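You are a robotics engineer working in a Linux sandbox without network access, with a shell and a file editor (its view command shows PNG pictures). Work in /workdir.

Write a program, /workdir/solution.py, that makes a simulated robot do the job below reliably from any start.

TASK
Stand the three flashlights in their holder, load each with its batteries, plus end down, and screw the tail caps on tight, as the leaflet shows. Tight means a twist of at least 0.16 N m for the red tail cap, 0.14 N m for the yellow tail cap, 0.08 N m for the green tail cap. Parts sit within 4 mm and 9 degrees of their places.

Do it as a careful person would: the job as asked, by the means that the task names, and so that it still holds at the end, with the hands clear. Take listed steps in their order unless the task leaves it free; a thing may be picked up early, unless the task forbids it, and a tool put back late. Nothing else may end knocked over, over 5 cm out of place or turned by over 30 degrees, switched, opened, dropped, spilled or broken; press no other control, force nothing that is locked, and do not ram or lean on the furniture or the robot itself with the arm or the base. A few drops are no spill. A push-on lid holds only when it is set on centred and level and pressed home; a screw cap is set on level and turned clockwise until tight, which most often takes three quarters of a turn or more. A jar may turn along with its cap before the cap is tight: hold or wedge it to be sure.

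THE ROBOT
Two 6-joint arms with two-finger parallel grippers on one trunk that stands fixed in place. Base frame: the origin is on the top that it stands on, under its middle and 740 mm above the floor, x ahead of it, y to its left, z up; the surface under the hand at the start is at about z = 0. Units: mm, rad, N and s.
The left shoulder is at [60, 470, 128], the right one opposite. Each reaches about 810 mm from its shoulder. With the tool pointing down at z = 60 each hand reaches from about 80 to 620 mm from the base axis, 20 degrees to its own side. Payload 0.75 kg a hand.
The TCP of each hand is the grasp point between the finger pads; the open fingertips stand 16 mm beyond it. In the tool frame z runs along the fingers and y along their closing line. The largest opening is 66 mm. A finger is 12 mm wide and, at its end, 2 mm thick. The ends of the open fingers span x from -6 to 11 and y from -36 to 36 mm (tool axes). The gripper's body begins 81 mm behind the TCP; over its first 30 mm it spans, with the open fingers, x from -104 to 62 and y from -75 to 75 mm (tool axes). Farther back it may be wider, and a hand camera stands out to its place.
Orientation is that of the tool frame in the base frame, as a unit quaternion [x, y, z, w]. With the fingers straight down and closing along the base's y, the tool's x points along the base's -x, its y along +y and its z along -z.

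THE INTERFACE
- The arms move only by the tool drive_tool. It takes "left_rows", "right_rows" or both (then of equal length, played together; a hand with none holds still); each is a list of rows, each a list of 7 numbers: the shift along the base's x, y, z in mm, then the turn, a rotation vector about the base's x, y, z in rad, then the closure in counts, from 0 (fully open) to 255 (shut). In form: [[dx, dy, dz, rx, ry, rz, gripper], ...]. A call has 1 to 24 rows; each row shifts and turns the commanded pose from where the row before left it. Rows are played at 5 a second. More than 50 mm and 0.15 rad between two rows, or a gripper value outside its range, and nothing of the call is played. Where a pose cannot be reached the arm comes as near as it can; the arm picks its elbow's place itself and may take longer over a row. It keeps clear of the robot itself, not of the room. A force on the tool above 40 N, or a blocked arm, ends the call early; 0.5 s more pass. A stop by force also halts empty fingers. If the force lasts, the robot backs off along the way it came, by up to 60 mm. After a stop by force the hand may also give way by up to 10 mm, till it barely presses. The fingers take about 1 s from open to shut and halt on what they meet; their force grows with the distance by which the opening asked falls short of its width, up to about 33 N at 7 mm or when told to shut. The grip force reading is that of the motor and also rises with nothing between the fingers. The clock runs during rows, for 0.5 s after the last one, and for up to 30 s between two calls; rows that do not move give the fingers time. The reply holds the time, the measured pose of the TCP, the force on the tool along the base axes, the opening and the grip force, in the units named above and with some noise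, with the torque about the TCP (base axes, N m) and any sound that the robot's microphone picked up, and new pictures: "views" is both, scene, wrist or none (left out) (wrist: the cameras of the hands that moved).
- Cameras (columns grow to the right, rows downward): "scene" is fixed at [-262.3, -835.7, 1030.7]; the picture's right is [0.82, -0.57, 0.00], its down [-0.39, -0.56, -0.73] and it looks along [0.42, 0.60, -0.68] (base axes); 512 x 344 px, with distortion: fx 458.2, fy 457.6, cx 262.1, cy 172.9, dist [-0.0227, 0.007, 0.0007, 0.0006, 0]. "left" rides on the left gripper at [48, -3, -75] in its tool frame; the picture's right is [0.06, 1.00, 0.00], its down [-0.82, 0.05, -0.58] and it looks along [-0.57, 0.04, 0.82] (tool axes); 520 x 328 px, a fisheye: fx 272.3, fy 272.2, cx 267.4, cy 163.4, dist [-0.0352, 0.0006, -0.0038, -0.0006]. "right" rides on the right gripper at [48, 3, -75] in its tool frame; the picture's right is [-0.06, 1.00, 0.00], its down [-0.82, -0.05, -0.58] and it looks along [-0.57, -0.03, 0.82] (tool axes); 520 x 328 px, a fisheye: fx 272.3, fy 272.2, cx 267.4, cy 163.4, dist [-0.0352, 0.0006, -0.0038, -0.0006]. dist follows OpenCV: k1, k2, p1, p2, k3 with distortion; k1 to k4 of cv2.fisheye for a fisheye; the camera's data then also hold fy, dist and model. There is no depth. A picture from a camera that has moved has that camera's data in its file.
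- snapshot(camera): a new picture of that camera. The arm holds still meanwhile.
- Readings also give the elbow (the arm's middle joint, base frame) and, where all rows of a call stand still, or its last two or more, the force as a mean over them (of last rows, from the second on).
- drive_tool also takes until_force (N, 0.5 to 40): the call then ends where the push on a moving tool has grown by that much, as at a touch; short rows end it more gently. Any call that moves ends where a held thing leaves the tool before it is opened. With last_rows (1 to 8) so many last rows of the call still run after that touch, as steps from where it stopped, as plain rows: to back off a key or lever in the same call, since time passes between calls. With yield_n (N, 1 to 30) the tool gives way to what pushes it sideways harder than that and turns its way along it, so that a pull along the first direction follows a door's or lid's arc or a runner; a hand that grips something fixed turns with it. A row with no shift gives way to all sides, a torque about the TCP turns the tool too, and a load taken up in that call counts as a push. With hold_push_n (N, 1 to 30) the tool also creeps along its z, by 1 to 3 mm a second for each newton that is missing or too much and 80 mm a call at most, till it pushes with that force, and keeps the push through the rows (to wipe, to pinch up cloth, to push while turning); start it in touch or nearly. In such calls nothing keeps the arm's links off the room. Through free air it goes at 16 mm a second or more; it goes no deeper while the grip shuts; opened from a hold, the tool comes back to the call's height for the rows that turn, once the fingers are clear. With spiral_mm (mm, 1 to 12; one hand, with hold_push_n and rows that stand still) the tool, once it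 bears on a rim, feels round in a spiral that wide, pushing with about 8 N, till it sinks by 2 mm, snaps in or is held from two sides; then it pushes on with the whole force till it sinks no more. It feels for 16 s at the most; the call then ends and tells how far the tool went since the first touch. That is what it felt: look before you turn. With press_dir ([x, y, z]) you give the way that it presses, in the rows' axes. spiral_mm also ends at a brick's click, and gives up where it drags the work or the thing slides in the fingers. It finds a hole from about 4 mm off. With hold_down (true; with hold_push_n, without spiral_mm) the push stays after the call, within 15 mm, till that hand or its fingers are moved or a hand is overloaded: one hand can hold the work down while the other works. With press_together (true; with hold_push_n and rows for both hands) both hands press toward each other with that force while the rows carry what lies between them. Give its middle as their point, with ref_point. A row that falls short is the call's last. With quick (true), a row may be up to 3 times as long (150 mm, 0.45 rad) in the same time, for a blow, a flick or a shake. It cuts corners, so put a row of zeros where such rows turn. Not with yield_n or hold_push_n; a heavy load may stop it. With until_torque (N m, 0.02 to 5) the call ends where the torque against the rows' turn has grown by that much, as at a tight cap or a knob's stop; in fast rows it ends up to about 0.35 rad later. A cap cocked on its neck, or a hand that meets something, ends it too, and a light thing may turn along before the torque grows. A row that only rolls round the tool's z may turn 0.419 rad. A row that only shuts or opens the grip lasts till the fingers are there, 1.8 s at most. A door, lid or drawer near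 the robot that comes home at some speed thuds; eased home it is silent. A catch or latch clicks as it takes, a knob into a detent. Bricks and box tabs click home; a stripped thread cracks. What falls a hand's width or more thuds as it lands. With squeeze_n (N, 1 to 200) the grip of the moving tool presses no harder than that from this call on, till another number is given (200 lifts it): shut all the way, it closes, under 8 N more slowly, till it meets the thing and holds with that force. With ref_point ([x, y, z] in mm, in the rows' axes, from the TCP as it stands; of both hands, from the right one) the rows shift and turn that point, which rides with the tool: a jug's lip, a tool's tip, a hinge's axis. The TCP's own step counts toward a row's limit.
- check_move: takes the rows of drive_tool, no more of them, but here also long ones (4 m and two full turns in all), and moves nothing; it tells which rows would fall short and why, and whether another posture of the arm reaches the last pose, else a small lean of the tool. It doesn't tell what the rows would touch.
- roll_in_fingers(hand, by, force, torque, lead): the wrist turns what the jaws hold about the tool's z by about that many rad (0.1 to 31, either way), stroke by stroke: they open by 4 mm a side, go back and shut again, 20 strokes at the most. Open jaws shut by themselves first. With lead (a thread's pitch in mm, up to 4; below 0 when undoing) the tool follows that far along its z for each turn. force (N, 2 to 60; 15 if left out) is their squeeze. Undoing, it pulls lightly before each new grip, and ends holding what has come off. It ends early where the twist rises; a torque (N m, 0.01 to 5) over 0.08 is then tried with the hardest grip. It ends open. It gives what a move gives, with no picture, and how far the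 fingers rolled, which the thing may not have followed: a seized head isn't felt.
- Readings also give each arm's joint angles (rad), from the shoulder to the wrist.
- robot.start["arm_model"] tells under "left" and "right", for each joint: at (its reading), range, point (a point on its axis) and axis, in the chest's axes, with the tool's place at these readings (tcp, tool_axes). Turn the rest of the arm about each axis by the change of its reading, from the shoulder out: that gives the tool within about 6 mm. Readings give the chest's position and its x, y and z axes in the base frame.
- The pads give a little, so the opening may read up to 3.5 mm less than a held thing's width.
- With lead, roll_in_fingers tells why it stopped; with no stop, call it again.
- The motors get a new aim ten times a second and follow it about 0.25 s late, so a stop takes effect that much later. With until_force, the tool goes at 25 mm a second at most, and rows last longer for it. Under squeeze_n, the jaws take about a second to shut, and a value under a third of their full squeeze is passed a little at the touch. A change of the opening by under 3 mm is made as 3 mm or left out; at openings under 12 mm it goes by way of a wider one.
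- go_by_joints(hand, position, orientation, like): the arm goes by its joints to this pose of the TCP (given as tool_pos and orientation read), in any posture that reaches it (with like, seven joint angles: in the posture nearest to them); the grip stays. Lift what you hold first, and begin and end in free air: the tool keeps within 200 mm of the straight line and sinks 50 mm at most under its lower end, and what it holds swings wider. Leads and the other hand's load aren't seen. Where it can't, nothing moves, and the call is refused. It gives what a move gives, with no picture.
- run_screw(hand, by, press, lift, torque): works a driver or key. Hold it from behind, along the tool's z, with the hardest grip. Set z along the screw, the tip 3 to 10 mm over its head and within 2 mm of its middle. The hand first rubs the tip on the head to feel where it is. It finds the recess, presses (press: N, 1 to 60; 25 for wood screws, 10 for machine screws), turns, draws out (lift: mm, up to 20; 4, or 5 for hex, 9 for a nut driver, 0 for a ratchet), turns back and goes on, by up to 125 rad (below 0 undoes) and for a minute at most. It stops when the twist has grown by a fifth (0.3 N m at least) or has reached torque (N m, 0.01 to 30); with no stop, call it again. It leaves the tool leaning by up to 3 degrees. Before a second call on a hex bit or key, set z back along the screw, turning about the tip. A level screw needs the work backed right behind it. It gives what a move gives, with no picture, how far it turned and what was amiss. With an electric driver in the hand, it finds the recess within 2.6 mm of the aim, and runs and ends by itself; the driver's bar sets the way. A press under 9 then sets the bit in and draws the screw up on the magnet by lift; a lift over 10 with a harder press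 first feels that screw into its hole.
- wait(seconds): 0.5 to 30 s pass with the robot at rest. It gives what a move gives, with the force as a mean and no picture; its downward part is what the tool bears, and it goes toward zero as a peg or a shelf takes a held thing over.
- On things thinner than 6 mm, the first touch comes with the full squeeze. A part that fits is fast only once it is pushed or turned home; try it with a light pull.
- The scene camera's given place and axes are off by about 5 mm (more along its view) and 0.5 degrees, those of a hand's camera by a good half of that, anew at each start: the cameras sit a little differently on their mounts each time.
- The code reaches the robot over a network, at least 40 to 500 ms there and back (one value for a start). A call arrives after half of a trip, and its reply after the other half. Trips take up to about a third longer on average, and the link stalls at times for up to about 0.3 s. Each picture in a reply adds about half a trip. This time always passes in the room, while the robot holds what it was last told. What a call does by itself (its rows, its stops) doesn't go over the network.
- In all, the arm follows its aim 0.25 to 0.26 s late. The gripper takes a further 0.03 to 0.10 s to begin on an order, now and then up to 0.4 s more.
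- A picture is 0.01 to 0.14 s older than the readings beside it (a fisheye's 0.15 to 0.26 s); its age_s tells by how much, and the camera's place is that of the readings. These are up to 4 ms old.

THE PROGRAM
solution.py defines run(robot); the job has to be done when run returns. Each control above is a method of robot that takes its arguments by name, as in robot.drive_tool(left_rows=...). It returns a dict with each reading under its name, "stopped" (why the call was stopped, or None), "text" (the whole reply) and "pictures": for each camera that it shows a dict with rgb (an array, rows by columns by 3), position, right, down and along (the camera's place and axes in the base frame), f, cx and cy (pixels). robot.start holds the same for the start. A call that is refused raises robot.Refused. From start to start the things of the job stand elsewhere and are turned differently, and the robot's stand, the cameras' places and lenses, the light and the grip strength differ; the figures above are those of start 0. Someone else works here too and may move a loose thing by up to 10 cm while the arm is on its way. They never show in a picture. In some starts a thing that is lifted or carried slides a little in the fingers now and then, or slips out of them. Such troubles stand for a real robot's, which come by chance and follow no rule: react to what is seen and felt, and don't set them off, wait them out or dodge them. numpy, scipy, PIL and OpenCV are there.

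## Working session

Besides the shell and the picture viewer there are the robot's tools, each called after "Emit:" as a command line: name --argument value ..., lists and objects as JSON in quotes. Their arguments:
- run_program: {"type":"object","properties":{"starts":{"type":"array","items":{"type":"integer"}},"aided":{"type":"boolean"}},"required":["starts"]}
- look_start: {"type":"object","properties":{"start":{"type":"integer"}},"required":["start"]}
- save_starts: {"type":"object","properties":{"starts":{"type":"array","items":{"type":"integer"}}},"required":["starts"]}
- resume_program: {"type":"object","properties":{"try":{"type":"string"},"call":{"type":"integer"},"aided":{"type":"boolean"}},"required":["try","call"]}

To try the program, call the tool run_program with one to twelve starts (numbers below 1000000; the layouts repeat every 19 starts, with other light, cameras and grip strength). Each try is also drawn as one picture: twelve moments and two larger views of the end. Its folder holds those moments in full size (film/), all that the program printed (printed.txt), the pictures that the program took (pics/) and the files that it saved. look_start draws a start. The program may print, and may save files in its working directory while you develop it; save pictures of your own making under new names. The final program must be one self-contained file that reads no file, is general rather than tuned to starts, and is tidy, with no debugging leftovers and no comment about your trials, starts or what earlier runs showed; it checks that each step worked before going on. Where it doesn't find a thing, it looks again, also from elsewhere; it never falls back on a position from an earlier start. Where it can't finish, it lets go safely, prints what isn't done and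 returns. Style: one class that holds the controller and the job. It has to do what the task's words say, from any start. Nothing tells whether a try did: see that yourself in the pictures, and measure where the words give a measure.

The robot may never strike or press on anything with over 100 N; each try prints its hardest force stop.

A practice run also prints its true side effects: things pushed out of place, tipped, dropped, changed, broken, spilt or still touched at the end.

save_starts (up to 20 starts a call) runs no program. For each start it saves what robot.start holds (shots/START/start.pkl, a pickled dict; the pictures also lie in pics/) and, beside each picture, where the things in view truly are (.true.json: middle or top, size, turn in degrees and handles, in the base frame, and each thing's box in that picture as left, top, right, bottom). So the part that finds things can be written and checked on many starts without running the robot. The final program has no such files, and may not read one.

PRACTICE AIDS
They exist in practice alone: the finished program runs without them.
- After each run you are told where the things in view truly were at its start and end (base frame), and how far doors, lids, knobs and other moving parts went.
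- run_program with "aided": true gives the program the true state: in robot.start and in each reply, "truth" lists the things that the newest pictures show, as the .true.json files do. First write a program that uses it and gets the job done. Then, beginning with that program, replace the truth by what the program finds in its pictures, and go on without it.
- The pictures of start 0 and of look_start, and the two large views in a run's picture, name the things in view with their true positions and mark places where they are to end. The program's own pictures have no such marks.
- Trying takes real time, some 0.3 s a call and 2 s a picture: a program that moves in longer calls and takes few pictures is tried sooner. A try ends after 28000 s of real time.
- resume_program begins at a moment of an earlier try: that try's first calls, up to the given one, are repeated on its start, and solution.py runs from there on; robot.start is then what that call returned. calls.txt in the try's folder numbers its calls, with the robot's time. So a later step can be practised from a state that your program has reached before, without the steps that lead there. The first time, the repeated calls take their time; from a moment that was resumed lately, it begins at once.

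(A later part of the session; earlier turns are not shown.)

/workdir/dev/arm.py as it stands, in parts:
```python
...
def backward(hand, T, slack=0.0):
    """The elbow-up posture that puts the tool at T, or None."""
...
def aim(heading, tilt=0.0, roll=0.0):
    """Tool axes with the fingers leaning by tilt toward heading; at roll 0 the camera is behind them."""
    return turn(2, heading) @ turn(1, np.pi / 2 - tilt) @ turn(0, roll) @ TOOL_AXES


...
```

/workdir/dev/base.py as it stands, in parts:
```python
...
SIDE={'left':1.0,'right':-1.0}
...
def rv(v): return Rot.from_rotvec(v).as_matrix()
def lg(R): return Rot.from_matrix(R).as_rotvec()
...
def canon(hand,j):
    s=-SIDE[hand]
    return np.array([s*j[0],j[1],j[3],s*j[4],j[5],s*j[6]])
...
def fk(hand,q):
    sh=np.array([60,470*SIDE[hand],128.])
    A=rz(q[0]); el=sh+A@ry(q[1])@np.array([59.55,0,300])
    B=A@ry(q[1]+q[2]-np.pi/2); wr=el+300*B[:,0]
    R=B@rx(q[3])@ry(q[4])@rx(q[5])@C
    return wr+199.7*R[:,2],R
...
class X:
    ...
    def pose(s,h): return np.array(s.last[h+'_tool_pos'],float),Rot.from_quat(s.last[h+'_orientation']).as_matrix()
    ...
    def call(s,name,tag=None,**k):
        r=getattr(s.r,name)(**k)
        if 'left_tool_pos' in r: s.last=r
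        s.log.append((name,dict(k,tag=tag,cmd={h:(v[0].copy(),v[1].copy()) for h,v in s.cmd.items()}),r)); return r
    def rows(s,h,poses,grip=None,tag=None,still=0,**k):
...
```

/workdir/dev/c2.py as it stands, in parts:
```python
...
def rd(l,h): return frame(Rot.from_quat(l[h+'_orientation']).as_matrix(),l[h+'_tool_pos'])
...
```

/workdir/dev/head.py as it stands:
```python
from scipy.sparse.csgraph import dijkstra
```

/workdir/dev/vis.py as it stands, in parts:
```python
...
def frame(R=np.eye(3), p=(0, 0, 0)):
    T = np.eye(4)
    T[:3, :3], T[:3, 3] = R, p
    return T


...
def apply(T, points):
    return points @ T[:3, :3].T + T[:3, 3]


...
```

View /workdir/v/a.png

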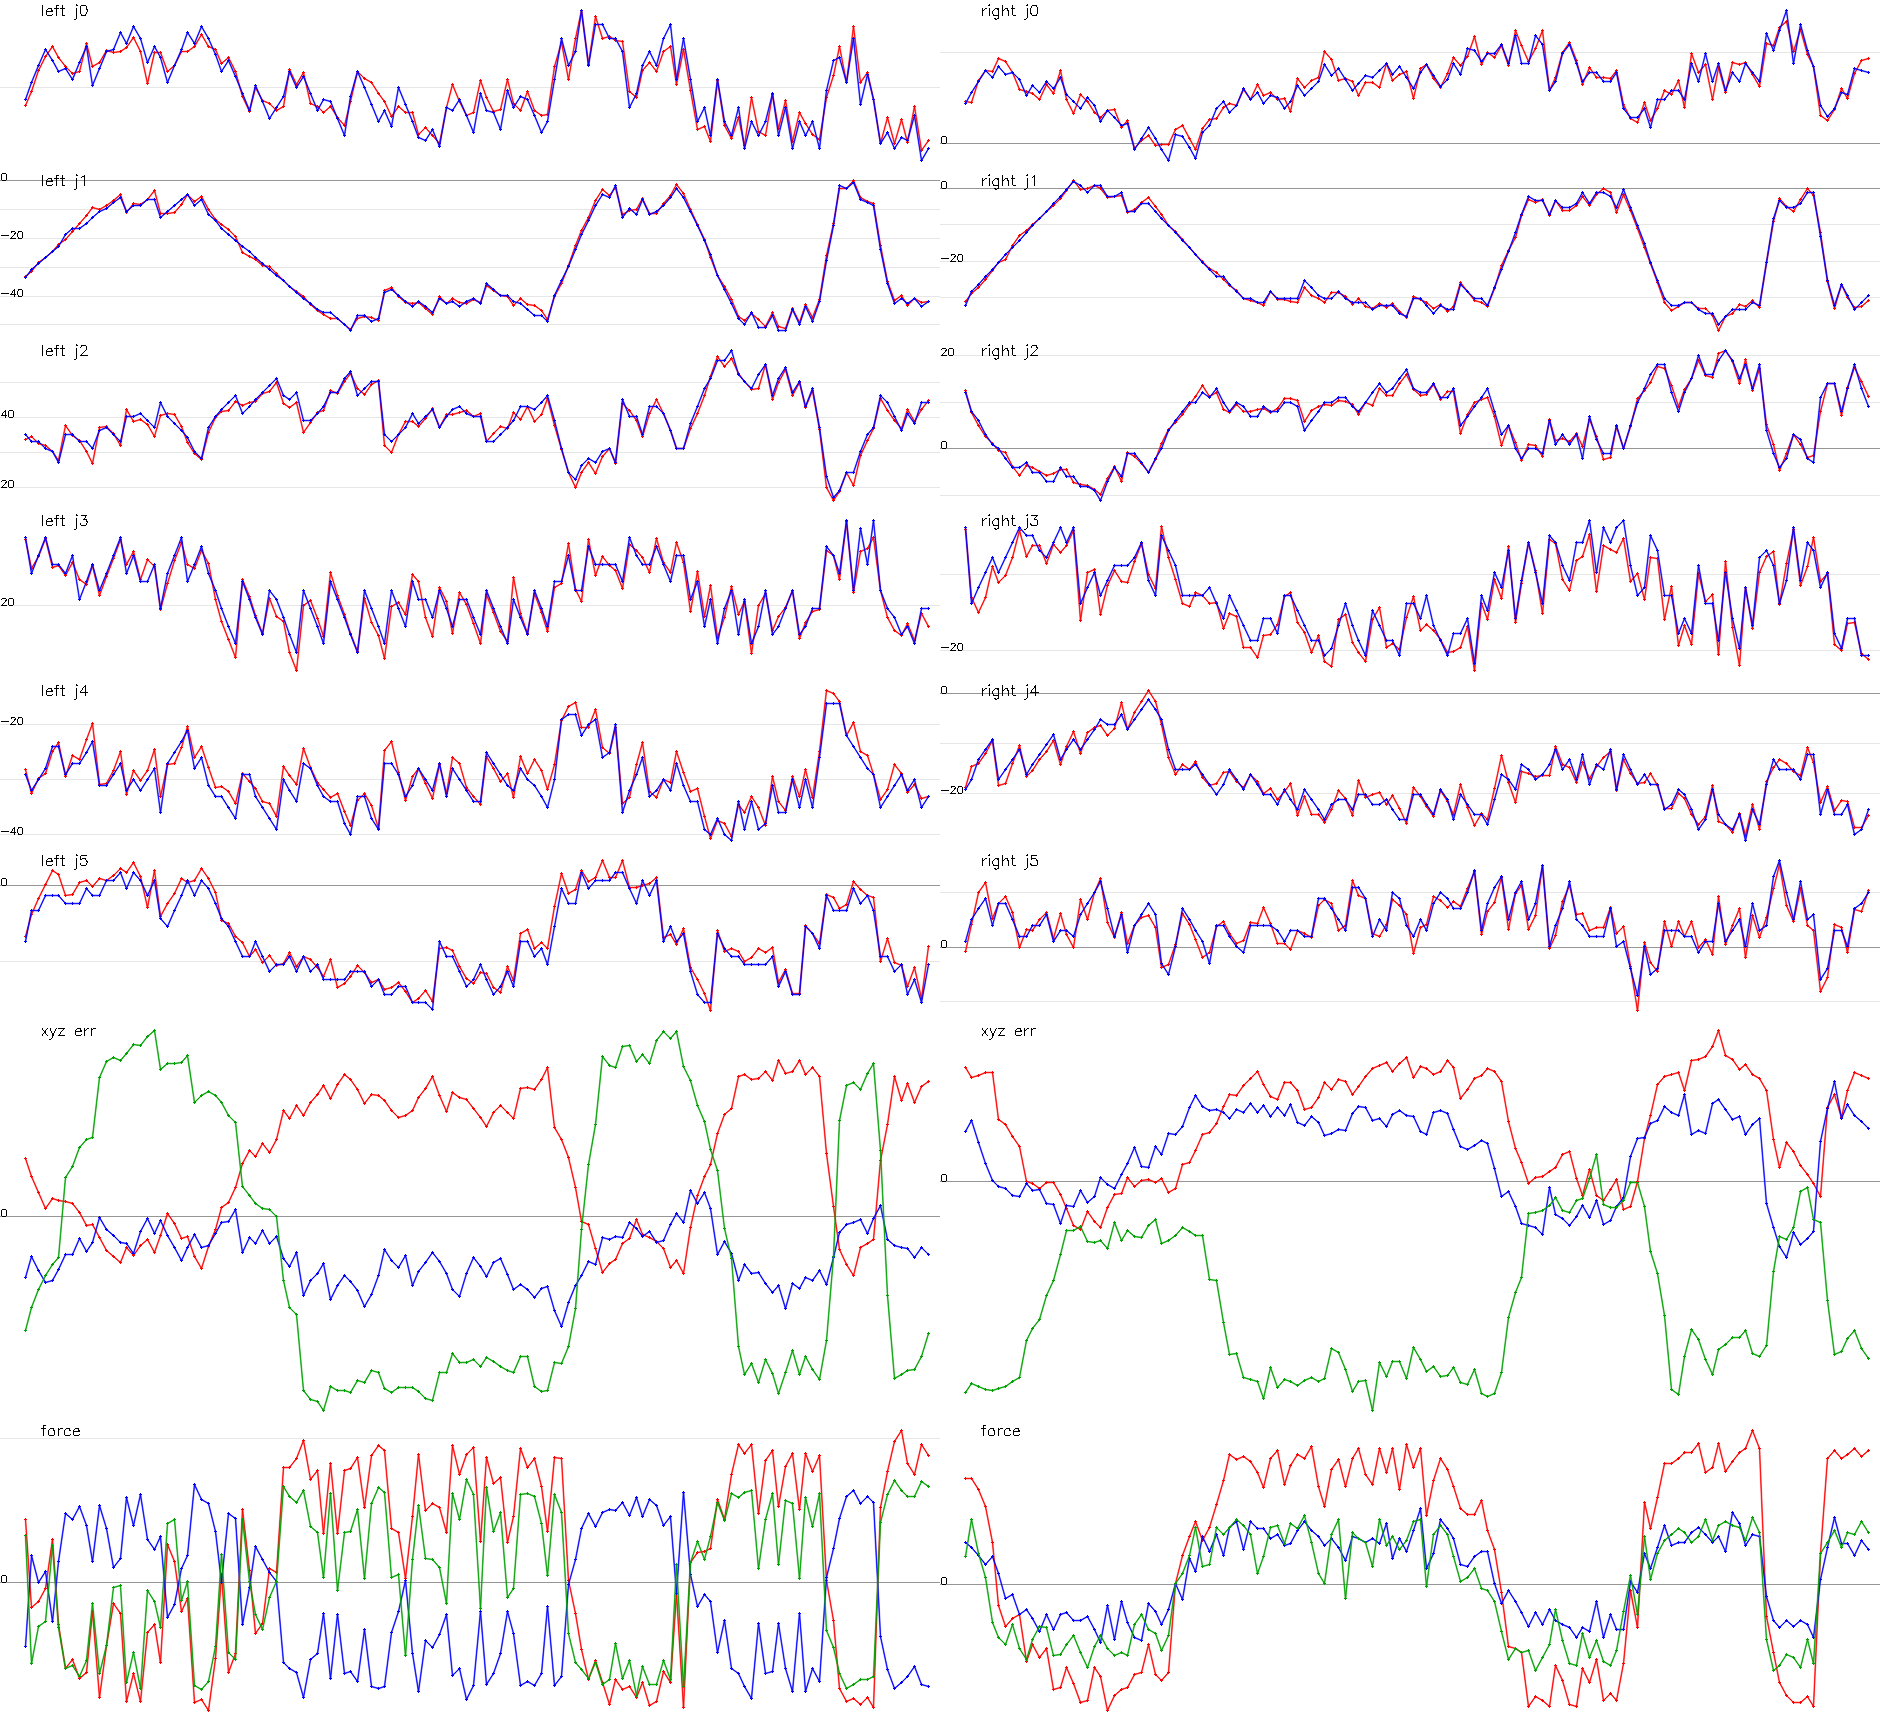

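```bash
cd /workdir && cat > dev/e7.py <<'E'

def run(robot):
    x=X(robot); out=[]; rng=np.random.default_rng(0)
    A={h:Bag(cmd=backward(h,frame(x.cmd[h][1],x.cmd[h][0])),bias=np.zeros(6),side=np.zeros(6),sure=np.zeros(6,bool),band=np.array([2,15,8,3,4,3])*1e-3) for h in SIDE}
    def read(h): return frame(x.pose(h)[1],x.pose(h)[0])
    for h in SIDE: A[h].q=backward(h,read(h))
    def play(h,path,still=0,learn=True):
        a=A[h]; side=a.side.copy(); P=[]; prev=a.q
        for q in path:
            side=np.clip(side+(q-prev)/0.0012,-1,1); prev=q; a.cmd=q+a.bias+side*a.band; P.append(fk(h,a.cmd))
        x.rows(h,P,still=still); q=backward(h,read(h),0.3); moved=q-a.q; d=a.cmd-q
        sure=(moved*side>0.003)&(np.abs(side)==1)
        side=np.where(sure,side,np.clip((d-a.bias)/a.band,-1,1)); bias=d-side*a.band
        if learn:
            flip=sure&(side*a.side<-0.9)
            a.band=np.clip(a.band+flip*0.15*(bias-a.bias)*side,0.001,0.04); bias=d-side*a.band
        a.q,a.side,a.bias=q,side,bias
    def glide(h,G,step=6,still=0,tip=np.zeros(3),learn=True):
        T=read(h); w=lg(G[:3,:3]@T[:3,:3].T); w*=max(0,1-0.006/np.linalg.norm(w)); p0=apply(T,tip); p1=apply(G,tip)
        n=int(max(np.ceil(np.linalg.norm(p1-p0)/step),np.ceil(np.linalg.norm(w)/(step*0.004))))
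        path=[]
        for i in range(1,n+1):
            R=rv(w*i/n)@T[:3,:3]; path.append(backward(h,frame(R,p0+(p1-p0)*i/n-R@tip),0.2))
        play(h,path,still,learn); T=read(h)
        return np.concatenate([apply(T,tip)-p1,lg(T[:3,:3]@G[:3,:3].T)*1e3])
    try:
        for h in SIDE: glide(h,frame(p=[0,0,130])@read(h),20,learn=False)
        for k in range(16):
            h=('left','right')[k%2]
            while 1:
                tilt=rng.choice([0,0,0.5,1.05]); y=rng.uniform(120,330)*SIDE[h]; xx=rng.uniform(250,400); az=np.arctan2(y-470*SIDE[h],xx-60)+rng.normal()*0.5
                G=frame(aim(az,tilt,rng.normal()*0.3),[xx,y,290])
                if all(backward(h,frame(p=[0,0,z])@G) is not None for z in(-20,50)): break
            q1=backward(h,frame(p=[0,0,45])@G); q0=A[h].q; n=int(np.abs(q1-q0).max()/0.04)+3
            play(h,[q0+(q1-q0)*i/n for i in range(1,n+1)],2,False)
            still=k//2%2; E=[]
            tip=np.array([0,0,30.])
            for z in (25,10,4):
                G=frame(p=[*rng.normal(size=2)*z/12,0])@G
                E.append(glide(h,frame(p=[0,0,z])@G,still=still,tip=tip))
            for i in range(4):
                if np.hypot(*E[-1][:2])<0.6: break
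                E.append(glide(h,frame(p=[0,0,min(4+E[-1][2],4)-0.5])@G,still=still,tip=tip))
            E.append(glide(h,G,still=still,tip=tip)); E.append(glide(h,frame(p=[0,0,-15])@G,still=still,tip=tip))
            x.call('wait',seconds=3); E.append(np.concatenate([apply(read(h),tip)-apply(G,tip)+[0,0,15],[0,0,0]]))
            print(h[0],tilt,still,' '.join(f'({np.hypot(*e[:2]):.1f} {e[2]:.1f} {np.linalg.norm(e[3:]):.0f})' for e in E),(A[h].band*1e3).round())
            glide(h,frame(p=[0,0,40])@G,20)
    finally:
        pickle.dump(out,open('log.pkl','wb'))
E
cat dev/base.py dev/vis.py dev/head.py dev/arm.py dev/e7.py > solution.py
```

```text
(no output)
```

Emit:
run_program --starts '[3,12]' --aided true

```text
start 3: the program crashed; ended at 0 s after 0 calls; force stops 0; side effects: none; picture: runs/010_start3/film.png
truly, at the start (base frame, mm): flashlight holder middle [302.0, -64.0, 14.0], turned 173.0 degrees; red flashlight middle [397.0, -209.0, 84.0], turned -126.0 degrees; d cell middle [145.0, 210.0, 22.0], turned -78.0 degrees; d cell middle [157.0, 152.0, 22.0], turned -78.0 degrees; yellow flashlight middle [433.0, 348.0, 98.0], turned -22.0 degrees; c cell middle [269.0, -185.0, 18.0], turned -102.0 degrees; c cell middle [258.0, -236.0, 18.0], turned -102.0 degrees; c cell middle [248.0, -286.0, 18.0], turned -102.0 degrees; green flashlight middle [343.0, 184.0, 73.0], turned -171.0 degrees; penlight cell middle [126.0, 297.0, 12.0], turned -78.0 degrees; penlight cell middle [135.0, 258.0, 12.0], turned -78.0 degrees; red tail cap middle [324.0, 77.0, 12.0], turned 161.0 degrees; yellow tail cap middle [247.0, -420.0, 12.0], turned 34.0 degrees; green tail cap middle [456.0, 143.0, 12.0], turned -58.0 degrees; battery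 rest middle [258.0, -235.0, 4.0], turned -102.0 degrees; flashlight leaflet middle [644.0, 8.0, 133.0], turned -91.0 degrees
truly, at the end (base frame, mm): flashlight holder middle [302.0, -64.0, 14.0], turned 173.0 degrees; red flashlight middle [397.0, -209.0, 84.0], turned -126.0 degrees; d cell middle [145.0, 210.0, 22.0], turned -78.0 degrees; d cell middle [157.0, 152.0, 22.0], turned -78.0 degrees; yellow flashlight middle [433.0, 348.0, 98.0], turned -22.0 degrees; c cell middle [269.0, -185.0, 18.0], turned -102.0 degrees; c cell middle [258.0, -236.0, 18.0], turned -102.0 degrees; c cell middle [248.0, -286.0, 18.0], turned -102.0 degrees; green flashlight middle [343.0, 184.0, 73.0], turned -171.0 degrees; penlight cell middle [126.0, 297.0, 12.0], turned -78.0 degrees; penlight cell middle [135.0, 258.0, 12.0], turned -78.0 degrees; red tail cap middle [324.0, 77.0, 12.0], turned 161.0 degrees; yellow tail cap middle [247.0, -420.0, 12.0], turned 34.0 degrees; green tail cap middle [456.0, 143.0, 12.0], turned -58.0 degrees; battery rest middle [258.0, -235.0, 4.0], turned -102.0 degrees; flashlight leaflet middle [644.0, 8.0, 133.0], turned -91.0 degrees
solution.py:476: RuntimeWarning: divide by zero encountered in scalar divide
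  T=read(h); w=lg(G[:3,:3]@T[:3,:3].T); w*=max(0,1-0.006/np.linalg.norm(w)); p0=apply(T,tip); p1=apply(G,tip)
Traceback (most recent call last):
  File "solution.py", line 484, in run
    for h in SIDE: glide(h,frame(p=[0,0,130])@read(h),20,learn=False)
                   ~~~~~^^^^^^^^^^^^^^^^^^^^^^^^^^^^^^^^^^^^^^^^^^^^^
  File "solution.py", line 481, in glide
    play(h,path,still,learn); T=read(h)
    ~~~~^^^^^^^^^^^^^^^^^^^^
  File "solution.py", line 467, in play
    side=np.clip(side+(q-prev)/0.0012,-1,1); prev=q; a.cmd=q+a.bias+side*a.band; P.append(fk(h,a.cmd))
                       ~^~~~~
TypeError: unsupported operand type(s) for -: 'NoneType' and 'float'

start 12: the program crashed; ended at 2 s after 1 calls; force stops 0; side effects: none; picture: runs/010_start12/film.png
truly, at the start (base frame, mm): flashlight holder middle [302.0, -15.0, 14.0], turned -87.0 degrees; red flashlight middle [191.0, -68.0, 84.0], turned 61.0 degrees; d cell middle [275.0, 276.0, 22.0], turned -87.0 degrees; d cell middle [279.0, 217.0, 22.0], turned -87.0 degrees; yellow flashlight middle [413.0, 29.0, 98.0], turned -86.0 degrees; c cell middle [172.0, -208.0, 18.0], turned -126.0 degrees; c cell middle [142.0, -249.0, 18.0], turned -126.0 degrees; green flashlight middle [442.0, 297.0, 73.0], turned 41.0 degrees; penlight cell middle [270.0, 365.0, 12.0], turned -87.0 degrees; penlight cell middle [272.0, 325.0, 12.0], turned -87.0 degrees; red tail cap middle [415.0, 228.0, 12.0], turned -168.0 degrees; yellow tail cap middle [427.0, -341.0, 12.0], turned 27.0 degrees; green tail cap middle [468.0, -95.0, 12.0], turned 154.0 degrees; battery rest middle [275.0, 285.0, 4.0], turned -87.0 degrees; battery rest middle [142.0, -249.0, 4.0], turned -126.0 degrees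; flashlight leaflet middle [636.0, -9.0, 133.0], turned -89.0 degrees
truly, at the end (base frame, mm): flashlight holder middle [302.0, -15.0, 14.0], turned -87.0 degrees; red flashlight middle [191.0, -68.0, 84.0], turned 61.0 degrees; d cell middle [275.0, 276.0, 22.0], turned -87.0 degrees; d cell middle [279.0, 217.0, 22.0], turned -87.0 degrees; yellow flashlight middle [413.0, 29.0, 98.0], turned -86.0 degrees; c cell middle [172.0, -208.0, 18.0], turned -126.0 degrees; c cell middle [142.0, -249.0, 18.0], turned -126.0 degrees; green flashlight middle [442.0, 297.0, 73.0], turned 41.0 degrees; penlight cell middle [270.0, 365.0, 12.0], turned -87.0 degrees; penlight cell middle [272.0, 325.0, 12.0], turned -87.0 degrees; red tail cap middle [415.0, 228.0, 12.0], turned -168.0 degrees; yellow tail cap middle [427.0, -341.0, 12.0], turned 27.0 degrees; green tail cap middle [468.0, -95.0, 12.0], turned 154.0 degrees; battery rest middle [142.0, -249.0, 4.0], turned -126.0 degrees; flashlight leaflet middle [636.0, -9.0, 133.0], turned -89.0 degrees; battery rest middle [275.0, 285.0, 4.0], turned -87.0 degrees
solution.py:476: RuntimeWarning: divide by zero encountered in scalar divide
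  T=read(h); w=lg(G[:3,:3]@T[:3,:3].T); w*=max(0,1-0.006/np.linalg.norm(w)); p0=apply(T,tip); p1=apply(G,tip)
Traceback (most recent call last):
  File "solution.py", line 484, in run
    for h in SIDE: glide(h,frame(p=[0,0,130])@read(h),20,learn=False)
                   ~~~~~^^^^^^^^^^^^^^^^^^^^^^^^^^^^^^^^^^^^^^^^^^^^^
  File "solution.py", line 481, in glide
    play(h,path,still,learn); T=read(h)
    ~~~~^^^^^^^^^^^^^^^^^^^^
  File "solution.py", line 467, in play
    side=np.clip(side+(q-prev)/0.0012,-1,1); prev=q; a.cmd=q+a.bias+side*a.band; P.append(fk(h,a.cmd))
                       ~^~~~~
TypeError: unsupported operand type(s) for -: 'NoneType' and 'float'
```

```bash
cd /workdir && sed -i 's|0.006/np.linalg.norm(w)|0.006/(np.linalg.norm(w)+1e-9)|; s|frame(p=\[0,0,130\])|frame(p=[0,0,90])|' dev/e7.py && cat dev/base.py dev/vis.py dev/head.py dev/arm.py dev/e7.py > solution.py
```

```text
(no output)
```

Emit:
run_program --starts '[3,12]' --aided true

```text
start 3: the program crashed; ended at 0 s after 0 calls; force stops 0; side effects: none; picture: runs/011_start3/film.png
truly, at the start (base frame, mm): flashlight holder middle [302.0, -64.0, 14.0], turned 173.0 degrees; red flashlight middle [397.0, -209.0, 84.0], turned -126.0 degrees; d cell middle [145.0, 210.0, 22.0], turned -78.0 degrees; d cell middle [157.0, 152.0, 22.0], turned -78.0 degrees; yellow flashlight middle [433.0, 348.0, 98.0], turned -22.0 degrees; c cell middle [269.0, -185.0, 18.0], turned -102.0 degrees; c cell middle [258.0, -236.0, 18.0], turned -102.0 degrees; c cell middle [248.0, -286.0, 18.0], turned -102.0 degrees; green flashlight middle [343.0, 184.0, 73.0], turned -171.0 degrees; penlight cell middle [126.0, 297.0, 12.0], turned -78.0 degrees; penlight cell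 middle [135.0, 258.0, 12.0], turned -78.0 degrees; red tail cap middle [324.0, 77.0, 12.0], turned 161.0 degrees; yellow tail cap middle [247.0, -420.0, 12.0], turned 34.0 degrees; green tail cap middle [456.0, 143.0, 12.0], turned -58.0 degrees; battery rest middle [258.0, -235.0, 4.0], turned -102.0 degrees; flashlight leaflet middle [644.0, 8.0, 133.0], turned -91.0 degrees
truly, at the end (base frame, mm): flashlight holder middle [302.0, -64.0, 14.0], turned 173.0 degrees; red flashlight middle [397.0, -209.0, 84.0], turned -126.0 degrees; d cell middle [145.0, 210.0, 22.0], turned -78.0 degrees; d cell middle [157.0, 152.0, 22.0], turned -78.0 degrees; yellow flashlight middle [433.0, 348.0, 98.0], turned -22.0 degrees; c cell middle [269.0, -185.0, 18.0], turned -102.0 degrees; c cell middle [258.0, -236.0, 18.0], turned -102.0 degrees; c cell middle [248.0, -286.0, 18.0], turned -102.0 degrees; green flashlight middle [343.0, 184.0, 73.0], turned -171.0 degrees; penlight cell middle [126.0, 297.0, 12.0], turned -78.0 degrees; penlight cell middle [135.0, 258.0, 12.0], turned -78.0 degrees; red tail cap middle [324.0, 77.0, 12.0], turned 161.0 degrees; yellow tail cap middle [247.0, -420.0, 12.0], turned 34.0 degrees; green tail cap middle [456.0, 143.0, 12.0], turned -58.0 degrees; battery rest middle [258.0, -235.0, 4.0], turned -102.0 degrees; flashlight leaflet middle [644.0, 8.0, 133.0], turned -91.0 degrees
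Traceback (most recent call last):
  File "solution.py", line 484, in run
    for h in SIDE: glide(h,frame(p=[0,0,90])@read(h),20,learn=False)
                   ~~~~~^^^^^^^^^^^^^^^^^^^^^^^^^^^^^^^^^^^^^^^^^^^^
  File "solution.py", line 481, in glide
    play(h,path,still,learn); T=read(h)
    ~~~~^^^^^^^^^^^^^^^^^^^^
  File "solution.py", line 467, in play
    side=np.clip(side+(q-prev)/0.0012,-1,1); prev=q; a.cmd=q+a.bias+side*a.band; P.append(fk(h,a.cmd))
                       ~^~~~~
TypeError: unsupported operand type(s) for -: 'NoneType' and 'float'

start 12: the program ran to its end; ended at 330 s after 159 calls; force stops 0; side effects: none; picture: runs/011_start12/film.png
truly, at the start (base frame, mm): flashlight holder middle [302.0, -15.0, 14.0], turned -87.0 degrees; red flashlight middle [191.0, -68.0, 84.0], turned 61.0 degrees; d cell middle [275.0, 276.0, 22.0], turned -87.0 degrees; d cell middle [279.0, 217.0, 22.0], turned -87.0 degrees; yellow flashlight middle [413.0, 29.0, 98.0], turned -86.0 degrees; c cell middle [172.0, -208.0, 18.0], turned -126.0 degrees; c cell middle [142.0, -249.0, 18.0], turned -126.0 degrees; green flashlight middle [442.0, 297.0, 73.0], turned 41.0 degrees; penlight cell middle [270.0, 365.0, 12.0], turned -87.0 degrees; penlight cell middle [272.0, 325.0, 12.0], turned -87.0 degrees; red tail cap middle [415.0, 228.0, 12.0], turned -168.0 degrees; yellow tail cap middle [427.0, -341.0, 12.0], turned 27.0 degrees; green tail cap middle [468.0, -95.0, 12.0], turned 154.0 degrees; battery rest middle [275.0, 285.0, 4.0], turned -87.0 degrees; battery rest middle [142.0, -249.0, 4.0], turned -126.0 degrees; flashlight leaflet middle [636.0, -9.0, 133.0], turned -89.0 degrees
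truly, at the end (base frame, mm): flashlight holder middle [302.0, -15.0, 14.0], turned -87.0 degrees; red flashlight middle [191.0, -68.0, 84.0], turned 61.0 degrees; d cell middle [275.0, 276.0, 22.0], turned -87.0 degrees; d cell middle [279.0, 217.0, 22.0], turned -87.0 degrees; yellow flashlight middle [413.0, 29.0, 98.0], turned -86.0 degrees; c cell middle [172.0, -208.0, 18.0], turned -126.0 degrees; c cell middle [142.0, -249.0, 18.0], turned -126.0 degrees; c cell middle [111.0, -291.0, 18.0], turned -126.0 degrees; green flashlight middle [442.0, 297.0, 73.0], turned 41.0 degrees; penlight cell middle [270.0, 365.0, 12.0], turned -87.0 degrees; penlight cell middle [272.0, 325.0, 12.0], turned -87.0 degrees; red tail cap middle [415.0, 228.0, 12.0], turned -168.0 degrees; yellow tail cap middle [427.0, -341.0, 12.0], turned 27.0 degrees; green tail cap middle [468.0, -95.0, 12.0], turned 154.0 degrees; battery rest middle [275.0, 285.0, 4.0], turned -87.0 degrees; battery rest middle [142.0, -249.0, 4.0], turned -126.0 degrees
l 1.05 0 (0.8 0.6 14) (0.5 -1.7 4) (1.1 -0.1 9) (0.7 -0.0 10) (0.4 1.3 5) (0.8 0.6 6) (0.9 -1.1 10) (1.0 -2.3 0) [ 1. 15.  8.  3.  4.  3.]
r 0.5 0 (0.8 1.1 11) (0.9 -0.4 8) (0.5 1.3 8) (0.5 -0.4 11) (0.9 0.5 7) (1.5 0.5 0) [ 2. 15.  8.  3.  4.  4.]
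l 0.0 1 (1.0 -0.8 10) (1.0 -0.2 9) (0.8 -0.1 5) (0.6 -1.1 2) (1.7 -0.1 5) (0.9 0.0 5) (1.3 -0.2 0) [ 1. 15.  8.  3.  5.  3.]
r 0.0 1 (1.1 -2.7 12) (1.2 -0.2 5) (0.4 -0.3 6) (0.7 0.3 6) (1.3 -0.1 3) (1.8 -0.2 0) [ 2. 15.  6.  3.  3.  3.]
l 0.0 0 (1.7 0.2 7) (0.9 -0.3 7) (0.4 0.8 3) (0.5 -0.6 4) (0.5 -0.4 4) (1.0 -0.7 0) [ 1. 14.  7.  3.  4.  3.]
r 1.05 0 (3.1 -0.7 15) (0.4 0.9 7) (0.2 -0.8 7) (0.1 0.3 9) (0.8 0.8 2) (0.7 -0.4 0) [ 3. 14.  6.  3.  3.  3.]
l 1.05 1 (1.4 -1.7 14) (0.5 -1.2 8) (1.3 0.3 8) (1.7 2.2 10) (1.1 -2.5 4) (0.8 -1.2 6) (0.4 1.4 10) (0.4 0.1 2) (1.3 -1.4 12) (1.3 -2.5 0) [ 1. 13.  7.  1.  4.  1.]
r 1.05 1 (0.5 2.4 20) (0.9 0.9 2) (2.0 0.2 9) (0.7 -0.9 2) (1.5 -0.8 11) (0.3 -1.8 8) (0.8 1.2 7) (0.8 0.2 9) (0.8 -1.2 0) [ 3. 13.  6.  4.  1.  1.]
l 1.05 0 (2.1 -1.4 13) (1.2 1.1 6) (0.3 -1.4 5) (0.3 -0.5 5) (0.4 0.1 4) (1.3 -0.8 0) [ 2. 10.  7.  2.  6.  1.]
r 0.0 0 (0.1 -3.9 18) (1.2 0.6 9) (0.3 -0.8 11) (0.3 0.0 3) (0.5 0.1 3) (1.0 0.0 0) [ 3. 14.  7.  3.  3.  2.]
l 0.0 1 (1.9 -1.6 7) (0.7 -0.1 8) (1.3 0.2 7) (0.5 -0.1 4) (0.5 0.8 6) (1.2 -0.1 6) (1.6 -0.4 0) [ 1. 11.  7.  2.  5.  2.]
r 1.05 1 (1.0 0.4 13) (1.1 -1.3 5) (0.8 0.4 3) (0.6 -1.0 4) (0.3 0.7 6) (0.5 -0.0 5) (0.9 -1.0 0) [ 3. 15.  6.  3.  2.  2.]
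l 1.05 0 (2.3 0.8 11) (1.9 1.9 13) (0.5 -0.1 5) (1.7 -0.1 8) (0.6 0.7 6) (0.7 -0.6 0) [ 3. 12.  7.  2.  4.  2.]
r 1.05 0 (0.6 0.4 7) (1.8 0.4 9) (1.1 0.2 9) (1.6 -0.9 1) (0.1 0.1 1) (1.1 1.0 1) (1.2 -0.1 4) (0.7 -1.0 0) [ 2. 15.  7.  5.  3.  3.]
l 0.0 1 (1.1 -4.1 10) (1.0 0.1 9) (0.3 -0.2 4) (0.2 0.6 3) (0.6 -0.9 3) (1.1 -0.9 0) [ 2. 13.  6.  2.  4.  2.]
r 0.0 1 (1.8 -4.0 1) (0.4 0.7 3) (0.3 -0.6 3) (0.7 1.0 4) (0.3 -0.1 4) (0.8 -0.2 0) [ 2. 13.  6.  4.  3.  3.]
```

```bash
cd /workdir && cat > /tmp/a.py <<'E'
import sys; sys.path.insert(0,'/workdir/dev')
from c2 import *
for s in range(20):
    st=pickle.load(open(f'shots/{s}/start.pkl','rb'))
    print(s,*[f"{h} {np.round(st[h+'_tool_pos'])} {canon(h,st[h+'_joint angles'])} {np.round(rd(st,h)[:3,2],1)}" for h in SIDE], np.round(st['pictures']['scene']['position']))
print({k:v for k,v in st['pictures']['left'].items() if k!='rgb'})
E
python /tmp/a.py
```

```text
0 left [333. 119. 212.] [-0.91  0.31  1.21 -0.    1.64 -0.91] [-0.  0. -1.] right [ 396. -470.  207.] [-0.   -0.07  1.72  0.    1.5  -0.01] [-0.  0. -1.] [-262. -836. 1031.]
1 left [287. 208. 287.] [-0.86 -0.02  1.39 -0.    1.78 -0.85] [-0.  0. -1.] right [284. -59. 265.] [1.07 0.46 0.79 0.   1.9  1.07] [-0. -0. -1.] [ -485. -1586.  1338.]
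2 left [373. 190. 213.] [-0.73  0.22  1.34 -0.    1.6  -0.73] [-0.  0. -1.] right [342. -93. 234.] [0.93 0.43 0.95 0.   1.78 0.93] [-0. -0. -1.] [-175. -624. 1152.]
3 left [350.  56. 212.] [-0.96  0.59  0.76 -0.    1.81 -0.96] [-0.  0. -1.] right [ 292. -200.  273.] [0.86 0.01 1.42 0.   1.73 0.86] [-0. -0. -1.] [-603. 1416. 1593.]
4 left [348. 233. 258.] [-0.69  0.06  1.4  -0.    1.7  -0.69] [-0.  0. -1.] right [347. -68. 211.] [0.95 0.53 0.87 0.   1.76 0.95] [-0. -0. -1.] [-618. -615.  868.]
5 left [324. 144. 213.] [-0.89  0.21  1.34 -0.    1.6  -0.89] [-0.  0. -1.] right [ 332. -122.  238.] [0.91 0.3  1.13 0.   1.72 0.9 ] [-0. -0. -1.] [-37.  62. 990.]
6 left [290.  19. 211.] [-1.1   0.59  0.76 -0.    1.81 -1.1 ] [-0.  0. -1.] right [ 334. -294.  283.] [ 0.57 -0.09  1.49 -0.    1.75  0.57] [-0. -0. -1.] [ -53. -250. 1014.]
7 left [374. 187. 214.] [-0.73  0.23  1.32 -0.    1.61 -0.73] [-0.  0. -1.] right [278. -82. 253.] [1.06 0.33 1.04 0.   1.78 1.06] [-0. -0. -1.] [-188. -713. 1081.]
8 left [396. 470. 205.] [ 0.   -0.07  1.73 -0.    1.49  0.  ] [-0. -0. -1.] right [ 266. -324.  341.] [ 0.62 -0.28  1.48  0.    1.95  0.62] [-0. -0. -1.] [-64. 572. 925.]
9 left [333. 122. 213.] [-0.91  0.3   1.22 -0.    1.64 -0.9 ] [-0.  0. -1.] right [ 312. -169.  251.] [0.87 0.12 1.34 0.   1.69 0.87] [-0. -0. -1.] [ -634. -1024.  1057.]
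10 left [346.  74. 213.] [-0.95  0.5   0.91 -0.    1.75 -0.94] [-0.  0. -1.] right [ 339. -245.  215.] [ 0.68  0.    1.61 -0.    1.54  0.68] [-0. -0. -1.] [-287.  336.  756.]
11 left [301. 187. 265.] [-0.87  0.06  1.38 -0.    1.72 -0.86] [-0.  0. -1.] right [344. -86. 212.] [0.94 0.45 1.   0.   1.71 0.93] [-0. -0. -1.] [-409. -899. 1428.]
12 left [318. 155. 234.] [-0.88  0.17  1.33 -0.    1.65 -0.88] [-0.  0. -1.] right [ 334. -116.  212.] [0.91 0.32 1.19 0.   1.64 0.91] [-0. -0. -1.] [-346.  569.  637.]
13 left [396. 470. 204.] [-0.   -0.07  1.73  0.    1.49  0.  ] [-0.  0. -1.] right [ 306. -340.  309.] [ 0.49 -0.23  1.55  0.    1.83  0.48] [-0. -0. -1.] [-200.  785. 1166.]
14 left [332. 123. 212.] [-0.91  0.3   1.23 -0.    1.63 -0.9 ] [-0.  0. -1.] right [ 324. -144.  213.] [ 0.89  0.22  1.34 -0.    1.6   0.89] [-0. -0. -1.] [ -423. -1011.  1367.]
15 left [396. 470. 204.] [-0.   -0.07  1.73  0.    1.49 -0.  ] [-0.  0. -1.] right [ 283. -308.  344.] [ 0.63 -0.2   1.4   0.    1.95  0.62] [-0. -0. -1.] [ -3. 528. 980.]
16 left [366. 202. 215.] [-0.72  0.17  1.4  -0.    1.58 -0.72] [-0.  0. -1.] right [ 369. -198.  214.] [0.72 0.18 1.38 0.   1.59 0.72] [-0. -0. -1.] [-262.  568.  636.]
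17 left [326. 140. 214.] [-0.89  0.23  1.32 -0.    1.61 -0.89] [-0.  0. -1.] right [ 326. -140.  262.] [0.89 0.25 1.13 0.   1.77 0.89] [-0. -0. -1.] [-426.  531.  368.]
18 left [335. 116. 213.] [-0.91  0.32  1.19  0.    1.65 -0.91] [-0.  0. -1.] right [ 335. -117.  256.] [ 0.91  0.34  1.01 -0.    1.8   0.91] [-0. -0. -1.] [-140.  573.  909.]
19 left [349.  60. 210.] [-0.96  0.56  0.81 -0.    1.79 -0.95] [-0.  0. -1.] right [ 396. -470.  206.] [-0.   -0.07  1.72  0.    1.5  -0.  ] [-0. -0. -1.] [ -802. -1009.  1058.]
{'position': array([301.4,  56.9, 287.2]), 'right': array([-0.06,  1.  ,  0.01]), 'down': array([0.82, 0.04, 0.57]), 'along': array([ 0.57,  0.04, -0.82]), 'f': 272.3, 'cx': 267.4, 'cy': 163.4, 'fy': 272.2, 'dist': array([-0.04,  0.  , -0.  , -0.  ]), 'model': 'fisheye', 'age_s': 0.215}
```

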